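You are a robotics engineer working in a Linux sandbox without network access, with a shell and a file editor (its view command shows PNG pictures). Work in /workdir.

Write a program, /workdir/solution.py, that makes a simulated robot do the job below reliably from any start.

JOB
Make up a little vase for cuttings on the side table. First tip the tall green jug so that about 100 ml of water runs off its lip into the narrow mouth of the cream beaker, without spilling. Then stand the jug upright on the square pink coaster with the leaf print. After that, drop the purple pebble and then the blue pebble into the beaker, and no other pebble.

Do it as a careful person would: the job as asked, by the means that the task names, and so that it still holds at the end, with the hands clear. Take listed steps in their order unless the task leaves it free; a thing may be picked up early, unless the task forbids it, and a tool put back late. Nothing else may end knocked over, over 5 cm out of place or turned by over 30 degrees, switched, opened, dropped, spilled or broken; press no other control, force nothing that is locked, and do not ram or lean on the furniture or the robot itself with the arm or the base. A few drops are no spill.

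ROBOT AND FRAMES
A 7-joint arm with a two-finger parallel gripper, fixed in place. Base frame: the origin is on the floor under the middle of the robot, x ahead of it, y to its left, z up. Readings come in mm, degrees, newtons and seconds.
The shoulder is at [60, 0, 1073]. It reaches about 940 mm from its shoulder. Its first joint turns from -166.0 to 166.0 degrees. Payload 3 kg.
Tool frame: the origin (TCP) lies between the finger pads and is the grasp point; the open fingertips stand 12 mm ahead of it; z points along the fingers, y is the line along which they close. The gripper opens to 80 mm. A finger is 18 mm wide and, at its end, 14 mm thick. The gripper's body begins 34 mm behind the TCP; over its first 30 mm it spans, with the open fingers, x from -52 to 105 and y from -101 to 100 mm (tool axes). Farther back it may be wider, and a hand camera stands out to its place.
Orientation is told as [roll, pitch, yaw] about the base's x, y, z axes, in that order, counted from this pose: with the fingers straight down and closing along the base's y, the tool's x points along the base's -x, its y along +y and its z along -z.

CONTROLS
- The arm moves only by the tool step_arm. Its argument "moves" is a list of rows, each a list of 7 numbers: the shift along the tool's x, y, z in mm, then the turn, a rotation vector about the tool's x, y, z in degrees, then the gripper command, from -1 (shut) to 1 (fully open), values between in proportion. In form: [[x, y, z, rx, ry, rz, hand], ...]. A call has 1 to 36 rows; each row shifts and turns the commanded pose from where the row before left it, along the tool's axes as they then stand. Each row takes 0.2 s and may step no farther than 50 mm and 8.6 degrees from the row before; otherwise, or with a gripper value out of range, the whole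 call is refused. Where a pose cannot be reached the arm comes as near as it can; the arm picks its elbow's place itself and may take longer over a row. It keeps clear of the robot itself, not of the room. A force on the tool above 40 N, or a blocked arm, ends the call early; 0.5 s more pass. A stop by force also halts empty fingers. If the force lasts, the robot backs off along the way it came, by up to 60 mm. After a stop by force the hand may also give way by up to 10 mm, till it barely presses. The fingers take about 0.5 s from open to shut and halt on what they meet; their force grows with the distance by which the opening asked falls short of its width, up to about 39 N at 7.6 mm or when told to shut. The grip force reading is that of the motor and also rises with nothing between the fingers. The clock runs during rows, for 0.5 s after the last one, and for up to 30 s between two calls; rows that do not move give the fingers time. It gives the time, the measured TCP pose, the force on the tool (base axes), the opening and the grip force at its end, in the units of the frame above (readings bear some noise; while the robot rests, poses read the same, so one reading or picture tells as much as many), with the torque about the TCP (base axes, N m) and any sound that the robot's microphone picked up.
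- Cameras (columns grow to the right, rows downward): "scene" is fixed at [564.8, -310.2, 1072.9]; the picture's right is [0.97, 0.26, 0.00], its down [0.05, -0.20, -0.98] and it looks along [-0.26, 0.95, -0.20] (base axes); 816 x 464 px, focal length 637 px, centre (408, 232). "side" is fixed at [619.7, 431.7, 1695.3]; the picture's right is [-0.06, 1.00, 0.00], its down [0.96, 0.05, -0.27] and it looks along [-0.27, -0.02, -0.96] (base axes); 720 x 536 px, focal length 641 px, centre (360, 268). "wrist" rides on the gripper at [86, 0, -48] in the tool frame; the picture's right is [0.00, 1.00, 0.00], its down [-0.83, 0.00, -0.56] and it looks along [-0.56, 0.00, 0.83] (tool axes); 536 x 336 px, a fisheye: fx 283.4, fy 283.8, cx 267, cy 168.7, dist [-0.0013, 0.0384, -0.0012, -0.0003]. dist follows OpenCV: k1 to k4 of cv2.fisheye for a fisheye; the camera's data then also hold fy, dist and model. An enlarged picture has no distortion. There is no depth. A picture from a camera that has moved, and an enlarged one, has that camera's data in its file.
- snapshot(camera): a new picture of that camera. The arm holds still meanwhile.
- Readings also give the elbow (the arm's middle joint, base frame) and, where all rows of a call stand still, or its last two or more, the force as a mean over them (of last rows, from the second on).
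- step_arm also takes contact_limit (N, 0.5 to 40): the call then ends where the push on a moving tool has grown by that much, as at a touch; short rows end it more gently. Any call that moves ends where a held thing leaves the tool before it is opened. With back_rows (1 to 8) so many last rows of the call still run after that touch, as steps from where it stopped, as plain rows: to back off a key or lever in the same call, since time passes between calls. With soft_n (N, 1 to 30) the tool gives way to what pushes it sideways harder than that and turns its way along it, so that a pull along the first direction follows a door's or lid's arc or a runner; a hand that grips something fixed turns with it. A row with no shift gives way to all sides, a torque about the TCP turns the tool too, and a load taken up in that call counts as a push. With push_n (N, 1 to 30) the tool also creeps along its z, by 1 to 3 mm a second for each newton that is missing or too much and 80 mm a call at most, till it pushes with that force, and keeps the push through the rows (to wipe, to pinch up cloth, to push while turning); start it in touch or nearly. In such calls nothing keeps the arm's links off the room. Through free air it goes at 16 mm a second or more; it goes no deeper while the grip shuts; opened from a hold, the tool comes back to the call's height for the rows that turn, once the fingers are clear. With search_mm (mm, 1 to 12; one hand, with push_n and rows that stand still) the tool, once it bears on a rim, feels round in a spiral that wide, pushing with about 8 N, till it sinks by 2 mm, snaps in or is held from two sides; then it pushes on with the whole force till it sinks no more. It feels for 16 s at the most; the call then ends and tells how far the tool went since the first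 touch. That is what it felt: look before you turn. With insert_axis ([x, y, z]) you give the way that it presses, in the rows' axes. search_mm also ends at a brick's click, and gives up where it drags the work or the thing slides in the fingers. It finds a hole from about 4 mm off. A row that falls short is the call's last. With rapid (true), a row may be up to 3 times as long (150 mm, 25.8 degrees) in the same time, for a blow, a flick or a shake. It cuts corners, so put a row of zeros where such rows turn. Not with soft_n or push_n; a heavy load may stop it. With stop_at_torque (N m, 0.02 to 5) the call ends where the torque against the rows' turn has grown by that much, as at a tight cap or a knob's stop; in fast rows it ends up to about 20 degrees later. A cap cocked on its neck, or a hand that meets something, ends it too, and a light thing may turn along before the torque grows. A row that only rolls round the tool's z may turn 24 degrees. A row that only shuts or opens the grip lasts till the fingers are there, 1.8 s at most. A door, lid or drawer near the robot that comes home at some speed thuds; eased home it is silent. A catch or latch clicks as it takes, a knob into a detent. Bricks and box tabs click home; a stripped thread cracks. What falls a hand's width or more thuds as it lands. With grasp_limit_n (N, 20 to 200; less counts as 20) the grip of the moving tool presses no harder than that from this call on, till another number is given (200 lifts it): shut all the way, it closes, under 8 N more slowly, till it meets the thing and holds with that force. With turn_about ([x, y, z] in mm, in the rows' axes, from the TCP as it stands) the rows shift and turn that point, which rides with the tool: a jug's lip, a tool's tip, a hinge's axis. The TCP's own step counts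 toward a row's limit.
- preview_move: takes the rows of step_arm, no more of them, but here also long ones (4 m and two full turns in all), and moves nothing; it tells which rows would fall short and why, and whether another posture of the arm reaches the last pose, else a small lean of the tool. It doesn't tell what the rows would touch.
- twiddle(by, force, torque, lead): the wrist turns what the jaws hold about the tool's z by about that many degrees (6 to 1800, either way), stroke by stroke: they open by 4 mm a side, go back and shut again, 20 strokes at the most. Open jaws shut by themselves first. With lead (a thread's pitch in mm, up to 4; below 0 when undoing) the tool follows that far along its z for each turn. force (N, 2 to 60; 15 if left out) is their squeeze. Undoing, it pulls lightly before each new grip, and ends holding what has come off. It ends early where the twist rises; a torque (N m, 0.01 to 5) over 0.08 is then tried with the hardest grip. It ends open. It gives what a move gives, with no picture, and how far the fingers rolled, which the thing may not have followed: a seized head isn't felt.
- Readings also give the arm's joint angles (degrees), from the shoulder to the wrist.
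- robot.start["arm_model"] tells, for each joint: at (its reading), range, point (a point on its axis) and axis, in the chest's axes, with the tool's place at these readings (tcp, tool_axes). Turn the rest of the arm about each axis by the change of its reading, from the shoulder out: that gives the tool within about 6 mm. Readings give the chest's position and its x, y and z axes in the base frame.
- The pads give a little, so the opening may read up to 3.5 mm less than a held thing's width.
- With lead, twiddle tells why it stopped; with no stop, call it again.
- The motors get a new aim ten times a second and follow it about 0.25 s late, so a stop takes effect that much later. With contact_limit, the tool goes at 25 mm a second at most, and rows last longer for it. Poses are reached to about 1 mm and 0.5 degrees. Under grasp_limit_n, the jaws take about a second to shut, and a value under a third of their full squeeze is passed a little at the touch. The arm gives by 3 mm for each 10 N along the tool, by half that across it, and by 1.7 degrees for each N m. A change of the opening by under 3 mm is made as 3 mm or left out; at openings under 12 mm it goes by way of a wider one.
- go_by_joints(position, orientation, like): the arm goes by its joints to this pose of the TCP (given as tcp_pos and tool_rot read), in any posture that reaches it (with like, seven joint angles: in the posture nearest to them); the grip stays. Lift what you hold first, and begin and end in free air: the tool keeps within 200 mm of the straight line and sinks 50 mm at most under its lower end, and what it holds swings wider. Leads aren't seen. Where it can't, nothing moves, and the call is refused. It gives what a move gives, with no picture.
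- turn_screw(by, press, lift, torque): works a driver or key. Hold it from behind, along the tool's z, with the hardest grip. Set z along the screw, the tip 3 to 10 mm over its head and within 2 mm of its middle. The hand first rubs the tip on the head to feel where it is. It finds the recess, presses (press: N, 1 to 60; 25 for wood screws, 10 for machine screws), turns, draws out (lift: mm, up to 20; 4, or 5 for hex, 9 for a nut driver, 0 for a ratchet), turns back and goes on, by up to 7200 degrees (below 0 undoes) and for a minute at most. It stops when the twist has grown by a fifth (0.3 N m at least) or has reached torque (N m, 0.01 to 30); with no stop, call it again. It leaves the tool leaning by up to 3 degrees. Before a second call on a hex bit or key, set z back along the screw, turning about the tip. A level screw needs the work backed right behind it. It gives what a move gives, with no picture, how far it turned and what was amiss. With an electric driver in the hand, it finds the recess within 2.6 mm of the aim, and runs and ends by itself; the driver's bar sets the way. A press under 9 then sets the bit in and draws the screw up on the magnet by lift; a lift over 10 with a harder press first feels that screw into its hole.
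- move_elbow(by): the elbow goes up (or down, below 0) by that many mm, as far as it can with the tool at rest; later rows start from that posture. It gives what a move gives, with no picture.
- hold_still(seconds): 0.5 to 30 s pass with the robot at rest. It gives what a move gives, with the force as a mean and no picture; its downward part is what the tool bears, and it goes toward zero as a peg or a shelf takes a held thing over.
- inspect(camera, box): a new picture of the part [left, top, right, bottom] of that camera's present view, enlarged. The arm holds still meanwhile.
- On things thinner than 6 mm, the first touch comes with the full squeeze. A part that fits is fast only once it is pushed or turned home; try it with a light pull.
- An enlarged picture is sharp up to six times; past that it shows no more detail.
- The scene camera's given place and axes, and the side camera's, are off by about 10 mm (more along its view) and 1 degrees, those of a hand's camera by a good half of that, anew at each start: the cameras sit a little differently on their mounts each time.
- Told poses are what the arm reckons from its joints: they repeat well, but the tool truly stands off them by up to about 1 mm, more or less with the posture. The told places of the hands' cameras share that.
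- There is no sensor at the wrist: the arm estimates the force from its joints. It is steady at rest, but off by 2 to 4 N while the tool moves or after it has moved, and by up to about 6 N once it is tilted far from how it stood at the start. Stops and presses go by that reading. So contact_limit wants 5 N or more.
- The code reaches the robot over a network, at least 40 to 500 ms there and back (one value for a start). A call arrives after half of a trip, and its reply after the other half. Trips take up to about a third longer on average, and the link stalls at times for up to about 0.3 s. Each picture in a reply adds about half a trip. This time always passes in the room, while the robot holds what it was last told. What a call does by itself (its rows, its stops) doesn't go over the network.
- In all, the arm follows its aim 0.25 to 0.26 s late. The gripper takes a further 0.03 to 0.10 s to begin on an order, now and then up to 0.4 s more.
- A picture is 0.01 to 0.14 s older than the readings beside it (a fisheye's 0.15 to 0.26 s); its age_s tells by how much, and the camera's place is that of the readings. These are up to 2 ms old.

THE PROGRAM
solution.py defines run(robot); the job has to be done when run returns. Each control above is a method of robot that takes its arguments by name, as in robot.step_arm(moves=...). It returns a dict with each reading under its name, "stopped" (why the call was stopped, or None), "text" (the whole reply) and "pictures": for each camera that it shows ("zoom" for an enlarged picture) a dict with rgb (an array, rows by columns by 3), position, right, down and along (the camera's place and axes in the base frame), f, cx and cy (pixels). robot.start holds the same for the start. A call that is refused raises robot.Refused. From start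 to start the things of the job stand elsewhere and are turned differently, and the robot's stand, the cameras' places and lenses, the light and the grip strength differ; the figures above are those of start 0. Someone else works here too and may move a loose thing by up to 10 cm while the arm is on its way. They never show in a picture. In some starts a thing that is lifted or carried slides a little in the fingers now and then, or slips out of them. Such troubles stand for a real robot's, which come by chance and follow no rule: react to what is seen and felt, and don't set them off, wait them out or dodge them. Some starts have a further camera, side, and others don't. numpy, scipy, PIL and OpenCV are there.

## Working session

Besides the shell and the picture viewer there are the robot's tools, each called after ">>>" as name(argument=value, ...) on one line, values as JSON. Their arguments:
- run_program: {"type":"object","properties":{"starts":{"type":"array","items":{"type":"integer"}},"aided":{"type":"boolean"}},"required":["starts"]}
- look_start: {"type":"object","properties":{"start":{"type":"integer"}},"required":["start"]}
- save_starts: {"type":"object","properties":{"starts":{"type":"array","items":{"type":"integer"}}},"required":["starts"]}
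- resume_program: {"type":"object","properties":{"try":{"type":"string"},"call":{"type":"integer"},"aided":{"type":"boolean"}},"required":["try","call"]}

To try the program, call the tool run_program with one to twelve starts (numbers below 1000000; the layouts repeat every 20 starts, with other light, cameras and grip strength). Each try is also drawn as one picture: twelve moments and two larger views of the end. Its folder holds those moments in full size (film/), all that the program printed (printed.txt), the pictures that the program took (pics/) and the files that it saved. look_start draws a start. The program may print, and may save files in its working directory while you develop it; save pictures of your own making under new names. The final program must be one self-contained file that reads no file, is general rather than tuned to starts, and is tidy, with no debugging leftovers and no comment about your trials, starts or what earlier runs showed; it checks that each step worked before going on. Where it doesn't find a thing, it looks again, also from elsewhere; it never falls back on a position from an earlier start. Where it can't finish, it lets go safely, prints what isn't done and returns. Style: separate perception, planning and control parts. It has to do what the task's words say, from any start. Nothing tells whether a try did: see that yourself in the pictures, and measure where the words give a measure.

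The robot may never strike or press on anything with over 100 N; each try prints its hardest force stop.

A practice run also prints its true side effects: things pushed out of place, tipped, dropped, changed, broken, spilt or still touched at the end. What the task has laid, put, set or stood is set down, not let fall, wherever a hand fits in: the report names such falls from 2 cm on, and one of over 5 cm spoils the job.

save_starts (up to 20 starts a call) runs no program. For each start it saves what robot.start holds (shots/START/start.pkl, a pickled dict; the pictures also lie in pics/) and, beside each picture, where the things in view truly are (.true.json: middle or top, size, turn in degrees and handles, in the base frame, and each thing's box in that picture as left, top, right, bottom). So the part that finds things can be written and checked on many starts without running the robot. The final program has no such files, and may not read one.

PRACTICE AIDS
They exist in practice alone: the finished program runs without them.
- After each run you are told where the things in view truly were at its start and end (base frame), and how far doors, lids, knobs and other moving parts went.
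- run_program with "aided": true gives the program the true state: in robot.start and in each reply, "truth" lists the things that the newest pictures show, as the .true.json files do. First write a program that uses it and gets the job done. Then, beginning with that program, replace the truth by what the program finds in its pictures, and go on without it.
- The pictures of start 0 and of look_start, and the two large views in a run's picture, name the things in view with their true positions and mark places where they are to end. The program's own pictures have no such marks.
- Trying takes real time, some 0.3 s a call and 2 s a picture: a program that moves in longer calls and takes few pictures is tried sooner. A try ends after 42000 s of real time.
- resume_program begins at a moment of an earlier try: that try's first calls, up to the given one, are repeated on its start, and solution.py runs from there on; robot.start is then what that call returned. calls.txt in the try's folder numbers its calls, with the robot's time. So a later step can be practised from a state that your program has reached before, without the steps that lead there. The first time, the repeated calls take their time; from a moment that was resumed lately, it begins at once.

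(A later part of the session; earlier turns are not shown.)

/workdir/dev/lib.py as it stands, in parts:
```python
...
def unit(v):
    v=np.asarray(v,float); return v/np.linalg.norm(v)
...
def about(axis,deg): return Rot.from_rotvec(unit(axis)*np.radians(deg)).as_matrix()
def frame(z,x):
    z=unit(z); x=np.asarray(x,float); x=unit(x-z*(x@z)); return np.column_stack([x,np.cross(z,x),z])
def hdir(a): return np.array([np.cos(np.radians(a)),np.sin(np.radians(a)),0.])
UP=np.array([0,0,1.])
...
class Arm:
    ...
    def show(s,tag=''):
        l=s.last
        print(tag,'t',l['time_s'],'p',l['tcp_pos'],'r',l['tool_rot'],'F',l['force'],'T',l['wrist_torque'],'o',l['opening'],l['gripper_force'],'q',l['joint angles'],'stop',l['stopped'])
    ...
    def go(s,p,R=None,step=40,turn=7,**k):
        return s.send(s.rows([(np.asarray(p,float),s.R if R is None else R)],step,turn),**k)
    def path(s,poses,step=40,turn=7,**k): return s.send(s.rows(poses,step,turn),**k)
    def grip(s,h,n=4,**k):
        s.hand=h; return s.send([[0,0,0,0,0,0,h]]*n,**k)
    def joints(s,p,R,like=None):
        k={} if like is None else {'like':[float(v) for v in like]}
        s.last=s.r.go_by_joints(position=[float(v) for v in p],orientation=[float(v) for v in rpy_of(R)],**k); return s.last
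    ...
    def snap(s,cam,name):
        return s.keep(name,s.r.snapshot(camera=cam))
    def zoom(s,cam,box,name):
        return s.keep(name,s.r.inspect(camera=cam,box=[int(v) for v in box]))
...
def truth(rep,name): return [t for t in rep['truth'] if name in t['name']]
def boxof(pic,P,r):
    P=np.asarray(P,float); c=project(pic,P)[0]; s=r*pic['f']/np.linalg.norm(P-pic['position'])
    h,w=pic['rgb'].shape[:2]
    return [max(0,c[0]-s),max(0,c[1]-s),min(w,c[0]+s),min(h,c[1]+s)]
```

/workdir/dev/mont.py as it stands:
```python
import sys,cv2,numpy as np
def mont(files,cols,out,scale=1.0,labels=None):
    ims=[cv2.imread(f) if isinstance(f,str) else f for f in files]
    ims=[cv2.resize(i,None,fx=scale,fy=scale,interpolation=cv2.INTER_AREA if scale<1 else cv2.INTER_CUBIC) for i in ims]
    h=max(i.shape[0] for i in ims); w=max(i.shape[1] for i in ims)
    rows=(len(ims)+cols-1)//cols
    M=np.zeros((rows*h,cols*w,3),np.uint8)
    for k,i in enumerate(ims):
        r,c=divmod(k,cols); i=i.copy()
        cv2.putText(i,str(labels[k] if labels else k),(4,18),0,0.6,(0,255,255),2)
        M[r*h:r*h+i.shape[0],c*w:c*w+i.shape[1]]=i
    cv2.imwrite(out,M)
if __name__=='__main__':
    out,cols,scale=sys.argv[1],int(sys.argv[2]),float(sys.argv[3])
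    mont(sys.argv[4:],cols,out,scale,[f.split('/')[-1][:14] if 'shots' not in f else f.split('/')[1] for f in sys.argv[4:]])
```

View /workdir/tmp/a.png

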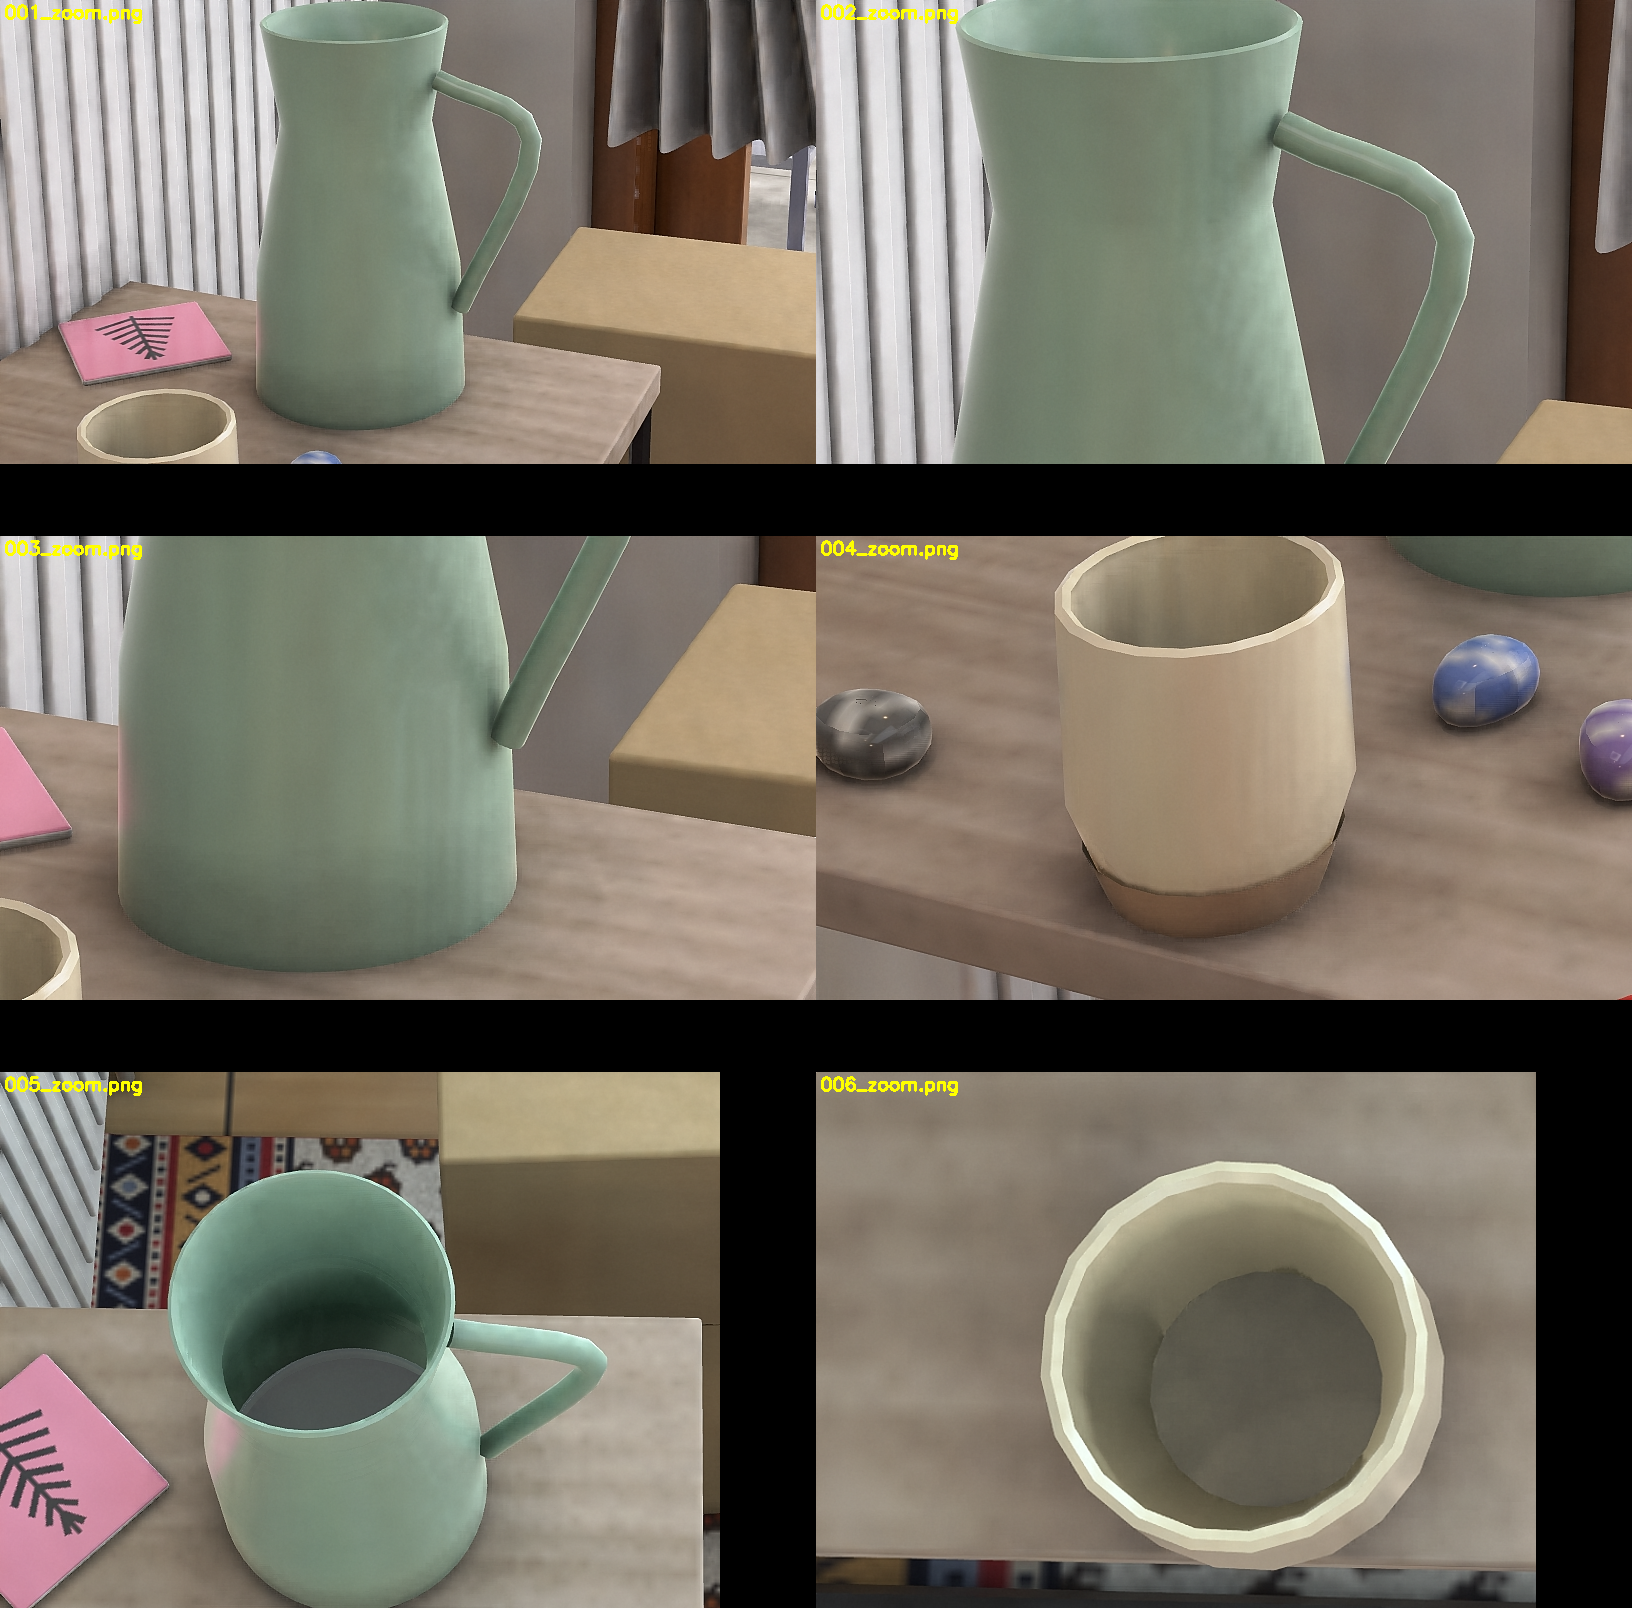

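```bash
cd /workdir; cat > tmp/prof.py <<'E'
import sys; sys.path.insert(0,'dev')
from lib import *
L=lambda n: pickle.load(open(f'runs/003_start17/{n}.pkl','rb'))['pictures']['zoom']
up,lo,bk=L('jug_up'),L('jug_lo'),L('beaker')
def ray(p,u,v): return unit(p['along']+p['right']*(u-p['cx'])/p['f']+p['down']*(v-p['cy'])/p['f'])
def hit(p,uv,P,n):
    d=ray(p,*uv); return p['position']+d*((P-p['position'])@n)/(d@n)
J=np.array([533,363,690.3]); n=unit((J-up['position'])*[1,1,0]); t=np.cross(n,UP)
for nm,p,a,b in [('rim',up,(141,35),(486,20)),('neck',up,(177,212),(457,203)),('sh',lo,(120,124),(508,114)),('bot',lo,(119,359),(517,344))]:
    A,B=hit(p,a,J,n)-J,hit(p,b,J,n)-J
    print(nm,'r',np.linalg.norm(A-B)/2,'z',(A[2]+B[2])/2,'off',(A+B)@t/2)
off=(A+B)@t/2
h=hdir(225); nh=np.cross(h,UP)
for p,uv in [(up,(466,128)),(up,(520,152)),(up,(596,178)),(up,(624,205)),(up,(639,240)),(up,(634,290)),(up,(600,350)),(up,(550,460)),(lo,(615,0)),(lo,(508,204)),(up,(658,238))]:
    A=hit(p,uv,J+off*t,nh)-J-off*t; print(A@h,A[2])
B=np.array([383,545,690.3]);n=unit((B-up['position'])*[1,1,0]); t=np.cross(n,UP)
for nm,p,a,b in [('rim',bk,(239,62),(526,35)),('belly',bk,(250,268),(540,233)),('foot',bk,(286,357),(507,348))]:
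    A,C=hit(p,a,B,n)-B,hit(p,b,B,n)-B
    print(nm,'r',np.linalg.norm(A-C)/2,'z',(A[2]+C[2])/2,'off',(A+C)@t/2)
print(up['f']/np.linalg.norm(J-up['position']))
E
python3 tmp/prof.py
```

```text
rim r 54.15821725568755 z 242.89457731000675 off -29.56352599833407
neck r 44.713995500306275 z 184.0214699443746 off -29.685108410067556
sh r 61.17038613773848 z 94.97859889499847 off -29.765569775216164
bot r 64.23920310449441 z 14.671887207200427 off -30.060841433466916
52.12587381357078 215.17379692018403
70.13835689428953 209.21218793486662
95.1468133327165 203.40112405284776
104.30985777406575 195.75632149058276
109.28154463792849 185.12495017434094
107.83346007913889 168.89039830066008
96.85005348945279 148.01104958918154
80.27086982258615 109.11490045952087
100.67442065730596 147.32358244801776
66.07988305320134 76.24927418983953
115.40457354489828 186.43245220944937
rim r 36.43697045908926 z 97.04351649073175 off -3.835885521686523
belly r 37.68923667419923 z 38.18894303723596 off -3.7848363421193443
foot r 29.001555125850434 z 7.621676261654557 off -5.153649993537967
2.90302262933968
```

```bash
cd /workdir; cat >> dev/lib.py <<'E'
def jug_true(rep):
    t=truth(rep,'jug')[0]; h=hdir(t['yaw']+90)
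    c=np.array(t['centre'])-26.5*h; c[2]=t['foot_top_z'][0]
    return c,h,t['yaw']+90
def tell(a,tag,cam='side'):
    r=a.r.snapshot(camera=cam); print(tag,[ (t['name'][-6:],t['centre'],t['yaw'],t['tilt'],t['foot_top_z']) for t in r['truth'] if 'jug' in t['name']]); return r
E
cat > solution.py <<'E'
import sys,os
sys.path.insert(0,'/workdir/dev')
from lib import *
def run(robot):
    a=Arm(robot)
    c,h,ha=jug_true(robot.start)
    el=35
    z=-h*np.cos(np.radians(el))-UP*np.sin(np.radians(el))
    R=frame(z,UP)
    g=c+h*106+UP*176
    a.joints(g-z*100+UP*60,R); a.show('pre')
    a.go(g-z*60,R); a.snap('wrist','pre')
    a.go(g,R,step=15); a.show('at')
    a.last=robot.hold_still(seconds=1); a.show('still')
    a.grip(-1); a.show('grip'); tell(a,'grip'); a.snap('wrist','grip')
    for i in range(4):
        a.go(a.p+UP*15,step=4); a.show('lift'); a.last=robot.hold_still(seconds=1); a.show('still'); tell(a,'lift')
    a.snap('wrist','lift'); a.snap('scene','lift2')
    a.last=robot.hold_still(seconds=10); a.show('still'); tell(a,'lift')
E
```

```text
(no output)
```

>>> run_program(starts=[0], aided=true)

```text
start 0: the program ran to its end; ended at 37 s after 24 calls; force stops 0; side effects: enamel jug is still touched; picture: runs/004_start0/film.png
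truly, at the start (base frame, mm): enamel jug middle [512.0, 413.0, 805.0], turned 135.0 degrees; stoneware beaker middle [415.0, 521.0, 732.0], turned 84.0 degrees; printed coaster middle [647.0, 566.0, 692.0], turned -70.0 degrees; polished pebble middle [340.0, 421.0, 699.0], turned -94.0 degrees; polished pebble middle [286.0, 482.0, 699.0], turned 102.0 degrees
truly, at the end (base frame, mm): enamel jug middle [486.0, 387.0, 835.0], turned 135.0 degrees; stoneware beaker middle [415.0, 521.0, 732.0], turned 83.0 degrees; printed coaster middle [647.0, 566.0, 692.0], turned -70.0 degrees; polished pebble middle [340.0, 421.0, 699.0], turned -94.0 degrees; polished pebble middle [286.0, 482.0, 699.0], turned 102.0 degrees; side table middle [489.0, 517.0, 347.0], turned -135.0 degrees; polished pebble middle [460.0, 672.0, 699.0], turned -135.0 degrees
] stop None
at t 7.5 p [455.8, 355.9, 865.0] r [0.2, 55.1, -135.0] F [-1.0, 1.8, 1.4] T [-0.42, -0.04, -0.03] o 80.0 0.1 q [-71.1, -31.9, 119.1, 139.5, 162.0, 33.2, 41.8] stop None
still t 9.1 p [455.8, 356.1, 865.1] r [-0.2, 54.7, -135.3] F [-1.1, 2.3, 1.1] T [-0.41, -0.17, -0.04] o 80.0 0.0 q [-71.4, -31.6, 119.4, 139.3, 161.3, 32.8, 42.4] stop None
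grip t 11.0 p [455.8, 356.1, 865.0] r [0.0, 54.6, -135.1] F [-1.3, 2.2, 1.5] T [-0.46, -0.06, 0.01] o 12.0 39.0 q [-71.4, -31.6, 119.3, 139.3, 161.2, 32.8, 42.3] stop None
grip [('el jug', [512.0, 413.0, 805.0], 135.0, 0, [690.0, 920.0])]
lift t 13.1 p [456.0, 356.7, 879.9] r [0.0, 54.4, -135.1] F [-0.8, 1.9, -5.3] T [-0.26, -0.27, -0.24] o 12.0 38.6 q [-69.8, -29.2, 117.3, 139.2, 159.6, 30.4, 42.1] stop None
still t 14.8 p [456.0, 356.6, 879.9] r [0.0, 54.4, -135.1] F [-0.6, 1.9, -5.2] T [-0.27, -0.27, -0.25] o 12.0 39.6 q [-69.8, -29.2, 117.3, 139.2, 159.6, 30.5, 42.1] stop None
lift [('el jug', [509.0, 410.0, 813.0], 135.0, 5, [690.0, 936.0])]
lift t 16.6 p [455.5, 355.2, 896.0] r [0.1, 54.9, -135.0] F [-1.0, 1.7, -4.5] T [-0.47, -0.14, -0.36] o 12.0 38.8 q [-67.3, -26.4, 114.3, 139.8, 159.0, 28.8, 40.8] stop None
still t 18.3 p [455.3, 355.3, 895.9] r [0.2, 55.0, -134.9] F [-0.4, 2.0, -4.7] T [-0.46, -0.16, -0.35] o 12.0 38.6 q [-67.2, -26.5, 114.2, 139.8, 159.2, 28.9, 40.7] stop None
lift [('el jug', [503.0, 404.0, 821.0], 135.0, 11, [690.0, 952.0])]
lift t 20.1 p [455.4, 355.0, 911.5] r [0.2, 55.0, -135.0] F [0.1, 2.2, -5.2] T [-0.31, -0.29, -0.15] o 12.0 38.7 q [-65.5, -23.0, 112.0, 139.6, 158.4, 26.2, 38.8] stop None
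still t 21.8 p [455.4, 355.8, 911.7] r [0.3, 55.0, -134.9] F [-0.1, 0.9, -3.8] T [-0.34, -0.3, -0.15] o 12.0 38.8 q [-65.4, -23.1, 112.0, 139.5, 158.6, 26.2, 38.8] stop None
lift [('el jug', [497.0, 397.0, 829.0], 135.0, 19, [690.0, 967.0])]
lift t 23.6 p [454.9, 355.4, 926.7] r [0.1, 55.0, -135.0] F [-0.6, 0.8, -4.9] T [-0.16, -0.2, -0.13] o 12.0 39.4 q [-62.8, -20.1, 108.9, 139.4, 157.5, 23.7, 37.7] stop None
still t 25.2 p [455.2, 355.9, 926.9] r [0.1, 54.9, -135.0] F [-0.8, 1.6, -5.2] T [-0.09, -0.22, -0.16] o 12.0 39.9 q [-62.9, -20.1, 109.1, 139.2, 157.4, 23.5, 37.8] stop None
lift [('el jug', [486.0, 387.0, 835.0], 135.0, 28, [690.0, 980.0])]
still t 36.8 p [455.2, 355.9, 926.9] r [0.1, 54.9, -135.0] F [-0.6, 1.7, -5.0] T [-0.11, -0.24, -0.16] o 12.0 39.0 q [-62.9, -20.1, 109.1, 139.2, 157.4, 23.6, 37.8] stop None
lift [('el jug', [486.0, 387.0, 835.0], 135.0, 28, [690.0, 980.0])]
```

```bash
cd /workdir; cat runs/004_start0/printed.txt
```

```text
pre t 4.3 p [397.9, 298.7, 983.1] r [-0.4, 54.9, -135.2] F [-0.1, 2.7, -0.7] T [-0.15, -0.06, -0.12] o 80.0 0.0 q [-7.9, -23.3, 56.6, 153.7, 148.4, 19.3, 47.0] stop None
at t 7.5 p [455.8, 355.9, 865.0] r [0.2, 55.1, -135.0] F [-1.0, 1.8, 1.4] T [-0.42, -0.04, -0.03] o 80.0 0.1 q [-71.1, -31.9, 119.1, 139.5, 162.0, 33.2, 41.8] stop None
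still t 9.1 p [455.8, 356.1, 865.1] r [-0.2, 54.7, -135.3] F [-1.1, 2.3, 1.1] T [-0.41, -0.17, -0.04] o 80.0 0.0 q [-71.4, -31.6, 119.4, 139.3, 161.3, 32.8, 42.4] stop None
grip t 11.0 p [455.8, 356.1, 865.0] r [0.0, 54.6, -135.1] F [-1.3, 2.2, 1.5] T [-0.46, -0.06, 0.01] o 12.0 39.0 q [-71.4, -31.6, 119.3, 139.3, 161.2, 32.8, 42.3] stop None
grip [('el jug', [512.0, 413.0, 805.0], 135.0, 0, [690.0, 920.0])]
lift t 13.1 p [456.0, 356.7, 879.9] r [0.0, 54.4, -135.1] F [-0.8, 1.9, -5.3] T [-0.26, -0.27, -0.24] o 12.0 38.6 q [-69.8, -29.2, 117.3, 139.2, 159.6, 30.4, 42.1] stop None
still t 14.8 p [456.0, 356.6, 879.9] r [0.0, 54.4, -135.1] F [-0.6, 1.9, -5.2] T [-0.27, -0.27, -0.25] o 12.0 39.6 q [-69.8, -29.2, 117.3, 139.2, 159.6, 30.5, 42.1] stop None
lift [('el jug', [509.0, 410.0, 813.0], 135.0, 5, [690.0, 936.0])]
lift t 16.6 p [455.5, 355.2, 896.0] r [0.1, 54.9, -135.0] F [-1.0, 1.7, -4.5] T [-0.47, -0.14, -0.36] o 12.0 38.8 q [-67.3, -26.4, 114.3, 139.8, 159.0, 28.8, 40.8] stop None
still t 18.3 p [455.3, 355.3, 895.9] r [0.2, 55.0, -134.9] F [-0.4, 2.0, -4.7] T [-0.46, -0.16, -0.35] o 12.0 38.6 q [-67.2, -26.5, 114.2, 139.8, 159.2, 28.9, 40.7] stop None
lift [('el jug', [503.0, 404.0, 821.0], 135.0, 11, [690.0, 952.0])]
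lift t 20.1 p [455.4, 355.0, 911.5] r [0.2, 55.0, -135.0] F [0.1, 2.2, -5.2] T [-0.31, -0.29, -0.15] o 12.0 38.7 q [-65.5, -23.0, 112.0, 139.6, 158.4, 26.2, 38.8] stop None
still t 21.8 p [455.4, 355.8, 911.7] r [0.3, 55.0, -134.9] F [-0.1, 0.9, -3.8] T [-0.34, -0.3, -0.15] o 12.0 38.8 q [-65.4, -23.1, 112.0, 139.5, 158.6, 26.2, 38.8] stop None
lift [('el jug', [497.0, 397.0, 829.0], 135.0, 19, [690.0, 967.0])]
lift t 23.6 p [454.9, 355.4, 926.7] r [0.1, 55.0, -135.0] F [-0.6, 0.8, -4.9] T [-0.16, -0.2, -0.13] o 12.0 39.4 q [-62.8, -20.1, 108.9, 139.4, 157.5, 23.7, 37.7] stop None
still t 25.2 p [455.2, 355.9, 926.9] r [0.1, 54.9, -135.0] F [-0.8, 1.6, -5.2] T [-0.09, -0.22, -0.16] o 12.0 39.9 q [-62.9, -20.1, 109.1, 139.2, 157.4, 23.5, 37.8] stop None
lift [('el jug', [486.0, 387.0, 835.0], 135.0, 28, [690.0, 980.0])]
still t 36.8 p [455.2, 355.9, 926.9] r [0.1, 54.9, -135.0] F [-0.6, 1.7, -5.0] T [-0.11, -0.24, -0.16] o 12.0 39.0 q [-62.9, -20.1, 109.1, 139.2, 157.4, 23.6, 37.8] stop None
lift [('el jug', [486.0, 387.0, 835.0], 135.0, 28, [690.0, 980.0])]
```

View /workdir/runs/004_start0/film.png

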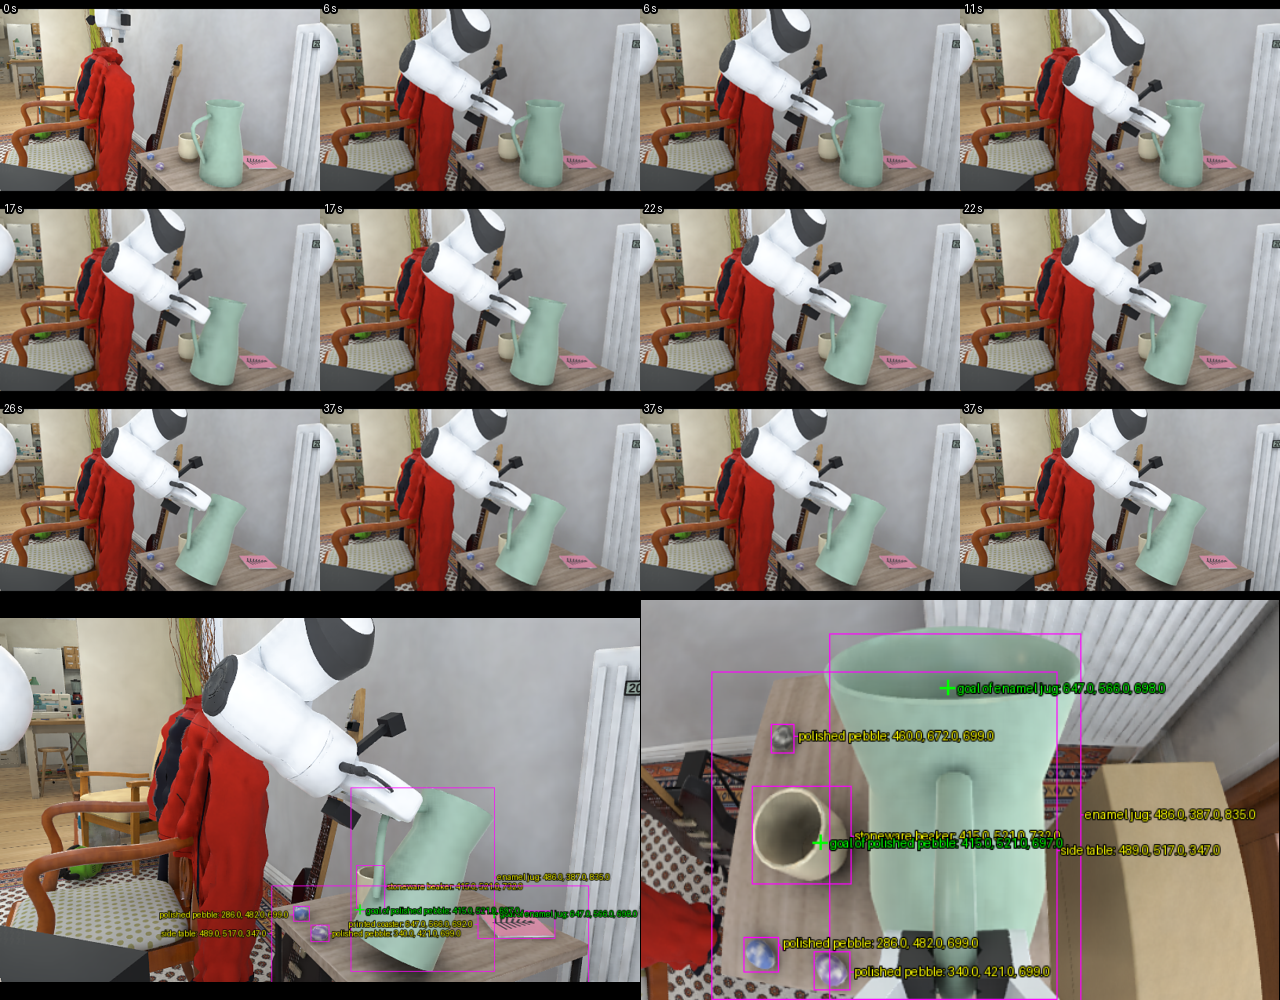

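```bash
cd /workdir; cat > solution.py <<'E'
import sys,os
sys.path.insert(0,'/workdir/dev')
from lib import *
def run(robot):
    a=Arm(robot)
    pic=robot.start['pictures']['scene']
    P=pic['position']+pic['along']*480+UP*60
    d=unit(P-pic['position'])
    for k,ang in enumerate([0,90,180]):
        z=unit(np.cross(d,np.cross(d,UP)))
        R=about(z,ang)@frame(z,d)
        a.joints(P,R); a.show('')
        r=a.zoom('scene',boxof(pic,P+UP*50,110),f'h{k}')
        r=a.zoom('scene',boxof(pic,P+UP*15,55),f'f{k}')
E
```

```text
(no output)
```

>>> run_program(starts=[0], aided=true)

```text
start 0: the program ran to its end; ended at 14 s after 9 calls; force stops 0; side effects: none; picture: runs/005_start0/film.png
truly, at the start (base frame, mm): enamel jug middle [512.0, 413.0, 805.0], turned 135.0 degrees; stoneware beaker middle [415.0, 521.0, 732.0], turned 84.0 degrees; printed coaster middle [647.0, 566.0, 692.0], turned -70.0 degrees; polished pebble middle [340.0, 421.0, 699.0], turned -94.0 degrees; polished pebble middle [286.0, 482.0, 699.0], turned 102.0 degrees
truly, at the end (base frame, mm): enamel jug middle [512.0, 413.0, 805.0], turned 135.0 degrees; stoneware beaker middle [415.0, 521.0, 732.0], turned 84.0 degrees; printed coaster middle [647.0, 566.0, 692.0], turned -70.0 degrees; polished pebble middle [340.0, 421.0, 699.0], turned -94.0 degrees; polished pebble middle [286.0, 482.0, 699.0], turned 102.0 degrees
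 t 3.3 p [441.6, 143.5, 1035.4] r [0.0, -4.3, -74.9] F [-1.2, 1.7, 0.2] T [-0.22, -0.12, -0.01] o 80.0 0.0 q [-8.7, -25.0, 30.0, 146.8, 9.5, 55.8, 88.3] stop None
 t 9.9 p [441.7, 143.8, 1035.7] r [4.7, -0.1, -164.8] F [0.7, 0.3, 0.7] T [-0.12, -0.04, 0.05] o 80.0 0.1 q [97.8, -57.6, -64.4, 141.9, -54.1, 82.2, -131.5] stop None
 t 12.9 p [441.2, 143.4, 1035.0] r [-0.1, 4.7, 105.0] F [0.7, 0.3, 0.3] T [-0.14, -0.08, 0.15] o 80.0 0.0 q [41.3, -22.8, -18.4, 146.7, -14.1, 56.4, -72.7] stop None
```

```bash
cd /workdir; python3 dev/mont.py tmp/a.png 2 1 runs/005_start0/pics/*zoom*.png
```

```text
(no output)
```

View /workdir/tmp/a.png

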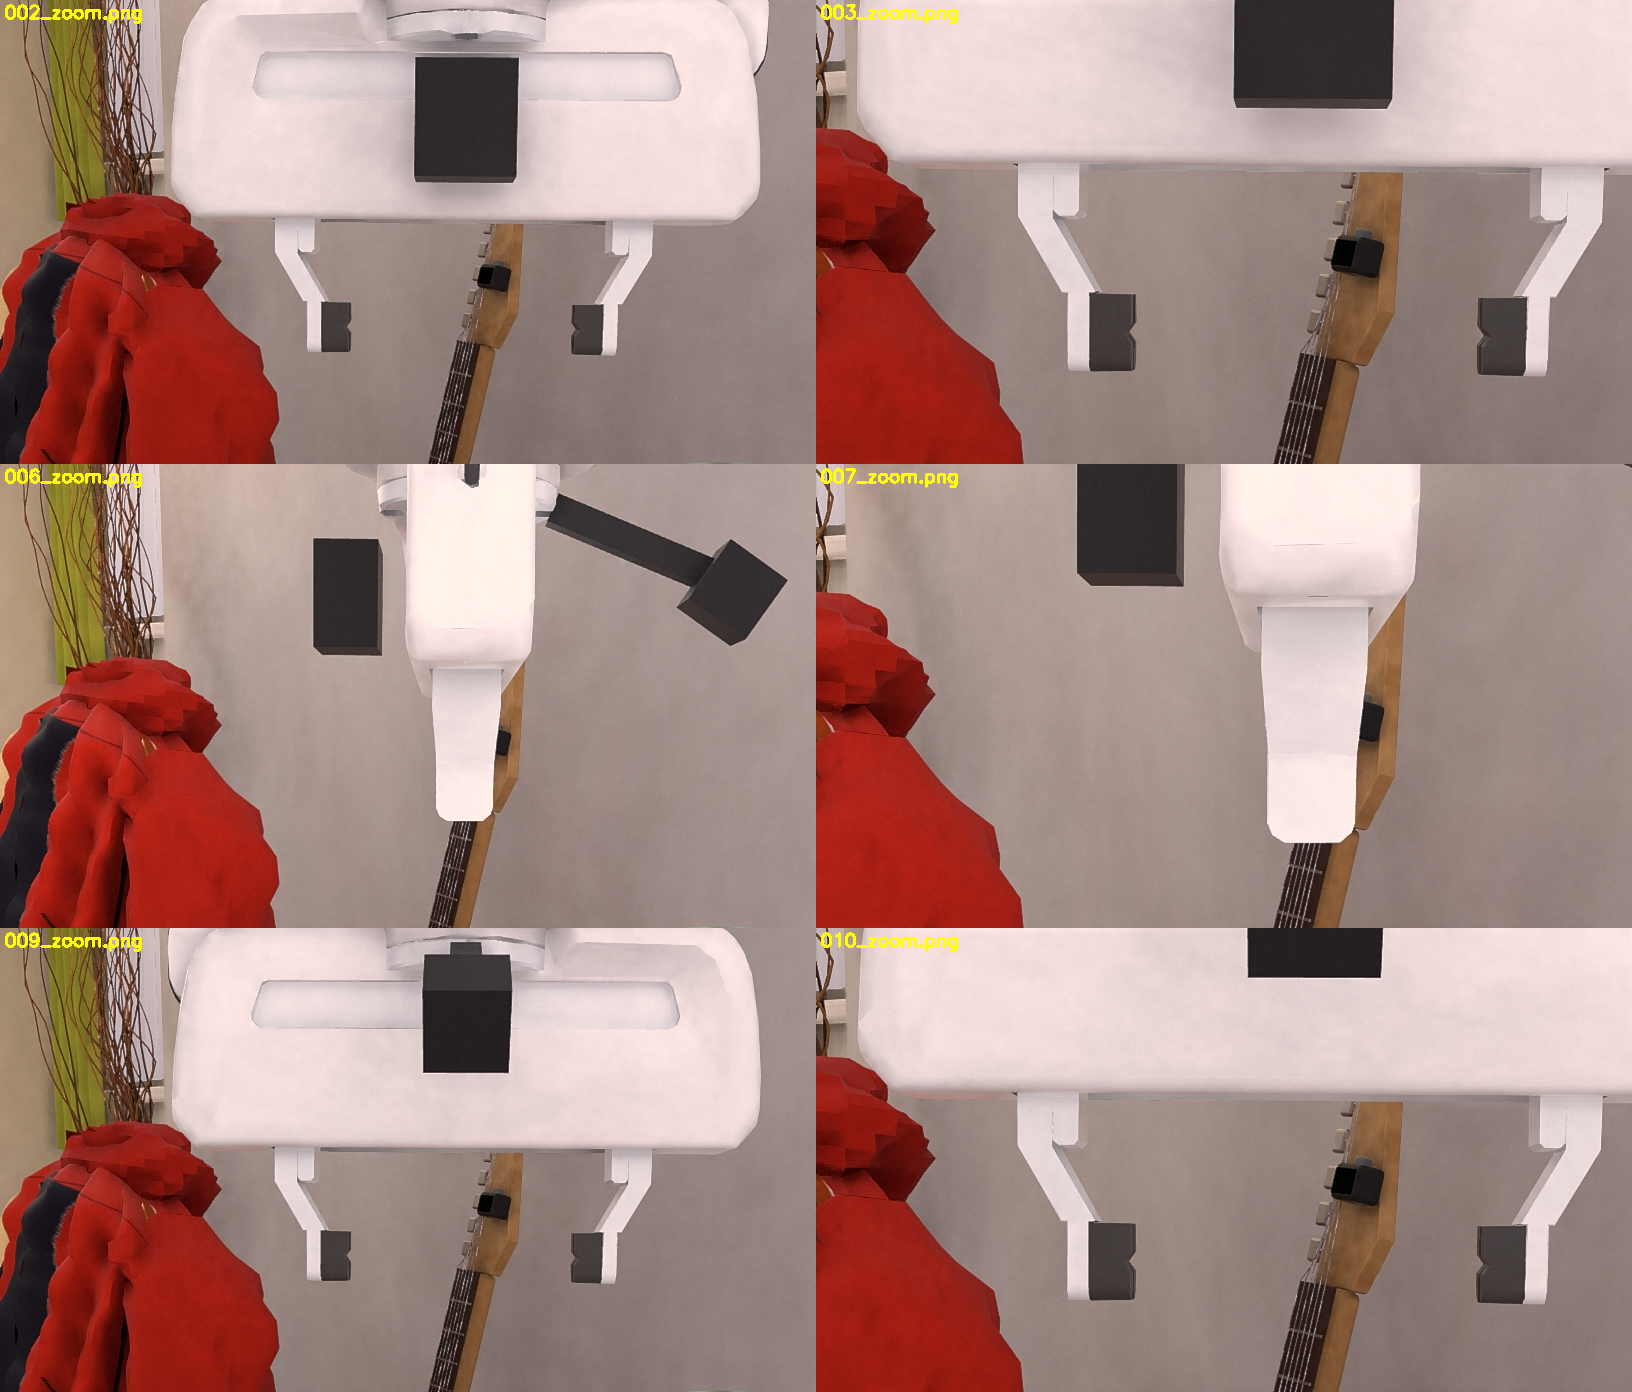

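```bash
cd /workdir
cat > solution.py <<'E'
import sys,os
sys.path.insert(0,'/workdir/dev')
from lib import *
def run(robot):
    a=Arm(robot)
    a.hand=-1
    a.go(a.p+UP*40,step=4); a.last=robot.hold_still(seconds=2); a.show('still'); tell(a,'lift')
    a.go(a.p+UP*30,step=4); a.last=robot.hold_still(seconds=2); a.show('still'); tell(a,'lift')
    a.go(a.p-UP*10,step=4); a.last=robot.hold_still(seconds=2); a.show('still'); tell(a,'lift')
    for i in range(4):
        a.last=robot.hold_still(seconds=3); a.show('still')
    y=a.R[:,1]
    for d in (15,15,-15,-15,-15,-15):
        a.go(a.p,about(y,d)@a.R,turn=2); a.last=robot.hold_still(seconds=1); a.show('rot'); tell(a,'rot')
E
```

```text
(no output)
```

>>> resume_program(try="runs/004_start0", call=23, aided=true)

```text
start 0: the program ran to its end; ended at 92 s after 31 calls; force stops 0; side effects: enamel jug tipped; enamel jug is still touched; picture: runs/006_start0/film.png
truly, at the start (base frame, mm): enamel jug middle [512.0, 413.0, 805.0], turned 135.0 degrees; stoneware beaker middle [415.0, 521.0, 732.0], turned 84.0 degrees; printed coaster middle [647.0, 566.0, 692.0], turned -70.0 degrees; polished pebble middle [340.0, 421.0, 699.0], turned -94.0 degrees; polished pebble middle [286.0, 482.0, 699.0], turned 102.0 degrees
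truly, at the end (base frame, mm): enamel jug middle [457.0, 356.0, 881.0], turned 137.0 degrees; stoneware beaker middle [415.0, 521.0, 732.0], turned 83.0 degrees; printed coaster middle [647.0, 566.0, 692.0], turned -70.0 degrees; polished pebble middle [340.0, 421.0, 699.0], turned -94.0 degrees; polished pebble middle [286.0, 482.0, 699.0], turned 102.0 degrees; side table middle [489.0, 517.0, 347.0], turned -135.0 degrees; polished pebble middle [460.0, 672.0, 699.0], turned -135.0 degrees
[-37.3, -13.8, 83.6, 137.6, 149.2, 13.3, 42.1] stop None
lift [('el jug', [468.0, 369.0, 896.0], 135.0, 45, [749.0, 1042.0])]
still t 51.8 p [455.3, 356.2, 987.6] r [0.1, 54.9, -135.0] F [-0.8, 1.8, -6.6] T [-0.22, 0.01, -0.16] o 12.0 39.0 q [-41.7, -14.4, 87.9, 137.8, 150.4, 14.7, 41.3] stop None
lift [('el jug', [468.0, 369.0, 886.0], 135.0, 45, [740.0, 1033.0])]
still t 55.7 p [455.3, 356.2, 987.6] r [0.1, 54.9, -135.0] F [-0.8, 1.8, -6.5] T [-0.24, 0.02, -0.16] o 12.0 39.2 q [-41.7, -14.4, 87.9, 137.8, 150.4, 14.7, 41.3] stop None
still t 59.4 p [455.3, 356.2, 987.6] r [0.1, 54.9, -135.0] F [-0.7, 1.7, -6.5] T [-0.24, 0.02, -0.16] o 12.0 39.1 q [-41.7, -14.4, 87.9, 137.8, 150.4, 14.7, 41.3] stop None
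still t 63.1 p [455.3, 356.2, 987.6] r [0.1, 54.9, -135.0] F [-0.8, 1.8, -6.7] T [-0.23, 0.01, -0.16] o 12.0 39.1 q [-41.7, -14.4, 87.9, 137.8, 150.4, 14.7, 41.3] stop None
still t 66.8 p [455.3, 356.2, 987.6] r [0.1, 54.9, -135.0] F [-0.7, 1.8, -6.6] T [-0.24, 0.02, -0.17] o 12.0 39.4 q [-41.7, -14.4, 87.9, 137.8, 150.4, 14.7, 41.3] stop None
rot t 70.8 p [455.3, 356.2, 987.1] r [1.0, 69.8, -133.9] F [0.1, 2.0, -7.6] T [-0.23, -0.16, -0.17] o 12.0 39.1 q [-40.0, -32.0, 86.4, 146.9, 163.8, 38.0, 43.0] stop None
rot [('el jug', [469.0, 370.0, 885.0], 135.0, 45, [739.0, 1032.0])]
rot t 75.0 p [455.7, 356.1, 986.6] r [0.4, 71.6, -134.4] F [-2.1, 3.0, -8.4] T [-0.18, -0.31, -0.28] o 12.0 39.4 q [-40.5, -53.1, 90.3, 149.2, 163.4, 45.9, 63.9] stop None
rot [('el jug', [468.0, 369.0, 884.0], 135.0, 46, [738.0, 1030.0])]
rot t 79.3 p [455.6, 355.9, 987.6] r [0.0, 57.0, -134.8] F [-0.8, 2.0, -7.3] T [-0.23, -0.28, -0.17] o 12.0 39.0 q [-40.4, -43.9, 88.0, 144.4, 139.2, 33.4, 75.2] stop None
rot [('el jug', [458.0, 359.0, 884.0], 135.0, 53, [741.0, 1026.0])]
rot t 83.7 p [455.8, 355.9, 987.2] r [0.0, 41.9, -134.8] F [-1.0, 2.0, -8.1] T [-0.18, -0.31, -0.12] o 12.0 39.5 q [-41.1, -33.2, 89.1, 141.2, 106.1, 23.4, 97.8] stop None
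rot [('el jug', [457.0, 357.0, 883.0], 135.0, 53, [740.0, 1025.0])]
rot t 88.5 p [456.7, 355.4, 985.3] r [-0.2, 29.0, -133.3] F [-0.6, 2.4, -6.3] T [-0.29, -0.22, -0.09] o 11.8 39.1 q [-43.8, -44.9, 86.1, 139.7, 84.7, 41.0, 118.4] stop None
rot [('el jug', [457.0, 356.0, 881.0], 137.0, 53, [738.0, 1023.0])]
rot t 91.3 p [456.7, 355.4, 985.3] r [-0.2, 29.0, -133.3] F [-0.6, 2.4, -6.5] T [-0.28, -0.23, -0.1] o 11.8 39.0 q [-43.8, -44.9, 86.1, 139.7, 84.7, 41.0, 118.4] stop None
rot [('el jug', [457.0, 356.0, 881.0], 137.0, 53, [738.0, 1023.0])]
```

```bash
cd /workdir; pip list 2>/dev/null | head -40
cat >> dev/lib.py <<'E'
def brief(a,tag=''):
    l=a.last; print(tag,'p',l['tcp_pos'],'F',l['force'],'o',l['opening'],l['gripper_force'],l['stopped'] or '')
def peg_R(h,side,phi,lean=0):
    n=np.cross(UP,h)*side
    ax=UP*np.cos(np.radians(lean))-h*np.sin(np.radians(lean)); out=h*np.cos(np.radians(lean))+UP*np.sin(np.radians(lean))
    z=n*np.cos(np.radians(phi))-out*np.sin(np.radians(phi)); x=out*np.cos(np.radians(phi))+n*np.sin(np.radians(phi))
    return frame(z,x)
E
cat > solution.py <<'E'
import sys,os
sys.path.insert(0,'/workdir/dev')
from lib import *
def run(robot):
    a=Arm(robot)
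    c,h,ha=jug_true(robot.start)
    R=peg_R(h,-1,25,4); z=R[:,2]
    g=c+h*68+UP*158+z*3
    a.grip(-1)
    a.go(np.array([400,300,1100.]))
    a.joints(g-z*70+UP*150,R); a.show('pre')
    a.go(g-z*70,R); a.snap('wrist','pre')
    a.go(g,R,step=10); a.show('at'); tell(a,'at')
    a.hand=-0.1
    a.go(g-UP*9,R,step=2); brief(a,'half')
    a.grip(1,6); brief(a,'grip'); r=tell(a,'grip'); a.snap('wrist','grip')
    a.zoom('scene',boxof(robot.start['pictures']['scene'],g,90),'z')
    for i in range(3):
        a.go(a.p+UP*20,step=4); a.last=robot.hold_still(seconds=1); brief(a,'still'); tell(a,'lift')
    a.snap('wrist','lift')
    a.zoom('scene',boxof(robot.start['pictures']['scene'],a.p,90),'z')
    a.last=robot.hold_still(seconds=10); a.show('still'); tell(a,'lift')
E
```

```text
(no output)
```

>>> run_program(starts=[0], aided=true)

```text
start 0: the program ran to its end; ended at 44 s after 25 calls; force stops 0; side effects: enamel jug is still touched; picture: runs/007_start0/film.png
truly, at the start (base frame, mm): enamel jug middle [512.0, 413.0, 805.0], turned 135.0 degrees; stoneware beaker middle [415.0, 521.0, 732.0], turned 84.0 degrees; printed coaster middle [647.0, 566.0, 692.0], turned -70.0 degrees; polished pebble middle [340.0, 421.0, 699.0], turned -94.0 degrees; polished pebble middle [286.0, 482.0, 699.0], turned 102.0 degrees
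truly, at the end (base frame, mm): enamel jug middle [511.0, 409.0, 874.0], turned 113.0 degrees; stoneware beaker middle [415.0, 521.0, 732.0], turned 83.0 degrees; printed coaster middle [647.0, 566.0, 692.0], turned -70.0 degrees; polished pebble middle [340.0, 421.0, 699.0], turned -94.0 degrees; polished pebble middle [286.0, 482.0, 699.0], turned 102.0 degrees; side table middle [489.0, 517.0, 347.0], turned -135.0 degrees; polished pebble middle [460.0, 672.0, 699.0], turned -135.0 degrees
pre t 7.5 p [505.6, 320.8, 999.6] r [88.4, 3.6, 20.1] F [-0.1, 3.4, 1.1] T [-0.28, -0.31, 0.44] o 0.0 30.8 q [-1.2, 21.4, 15.5, 123.5, 80.2, 88.2, -50.1] stop None
at t 11.6 p [481.6, 387.0, 847.8] r [88.1, 3.8, 19.8] F [1.0, 1.6, 1.5] T [-0.17, -0.64, 0.23] o 0.0 30.3 q [4.8, 42.7, 18.1, 116.3, 83.0, 77.7, -62.9] stop None
at [('el jug', [512.0, 413.0, 805.0], 135.0, 0, [690.0, 920.0])]
half p [481.8, 386.0, 841.5] F [-1.5, 0.7, 5.0] o 35.6 0.1 
grip p [481.7, 386.6, 837.7] F [1.8, 3.1, -6.7] o 74.8 0.0 
grip [('el jug', [511.0, 410.0, 814.0], 113.0, 4, [694.0, 933.0])]
still p [481.5, 386.3, 857.6] F [0.8, 2.9, -8.0] o 74.8 0.1 
lift [('el jug', [511.0, 409.0, 834.0], 113.0, 4, [714.0, 953.0])]
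still p [481.2, 385.9, 877.9] F [0.4, 3.7, -8.2] o 74.8 0.0 
lift [('el jug', [511.0, 409.0, 854.0], 113.0, 4, [734.0, 974.0])]
still p [481.2, 386.6, 897.6] F [1.0, 4.0, -7.8] o 74.8 0.1 
lift [('el jug', [511.0, 409.0, 874.0], 113.0, 4, [754.0, 993.0])]
still t 43.4 p [481.2, 386.6, 897.6] r [88.3, 4.4, 20.0] F [1.0, 4.1, -8.0] T [-0.27, 0.06, 0.43] o 74.8 0.1 q [3.5, 35.6, 19.6, 119.9, 83.8, 78.6, -58.8] stop None
lift [('el jug', [511.0, 409.0, 874.0], 113.0, 3, [754.0, 994.0])]
```

```bash
cd /workdir; d=$(ls -d runs/* | tail -1); head -5 $d/printed.txt; python3 dev/mont.py tmp/a.png 3 0.7 $d/pics/0[0-9][1-9]_wrist.png $d/pics/*zoom*.png $d/film/11*
```

```text
pre t 7.5 p [505.6, 320.8, 999.6] r [88.4, 3.6, 20.1] F [-0.1, 3.4, 1.1] T [-0.28, -0.31, 0.44] o 0.0 30.8 q [-1.2, 21.4, 15.5, 123.5, 80.2, 88.2, -50.1] stop None
at t 11.6 p [481.6, 387.0, 847.8] r [88.1, 3.8, 19.8] F [1.0, 1.6, 1.5] T [-0.17, -0.64, 0.23] o 0.0 30.3 q [4.8, 42.7, 18.1, 116.3, 83.0, 77.7, -62.9] stop None
at [('el jug', [512.0, 413.0, 805.0], 135.0, 0, [690.0, 920.0])]
half p [481.8, 386.0, 841.5] F [-1.5, 0.7, 5.0] o 35.6 0.1 
grip p [481.7, 386.6, 837.7] F [1.8, 3.1, -6.7] o 74.8 0.0 
```

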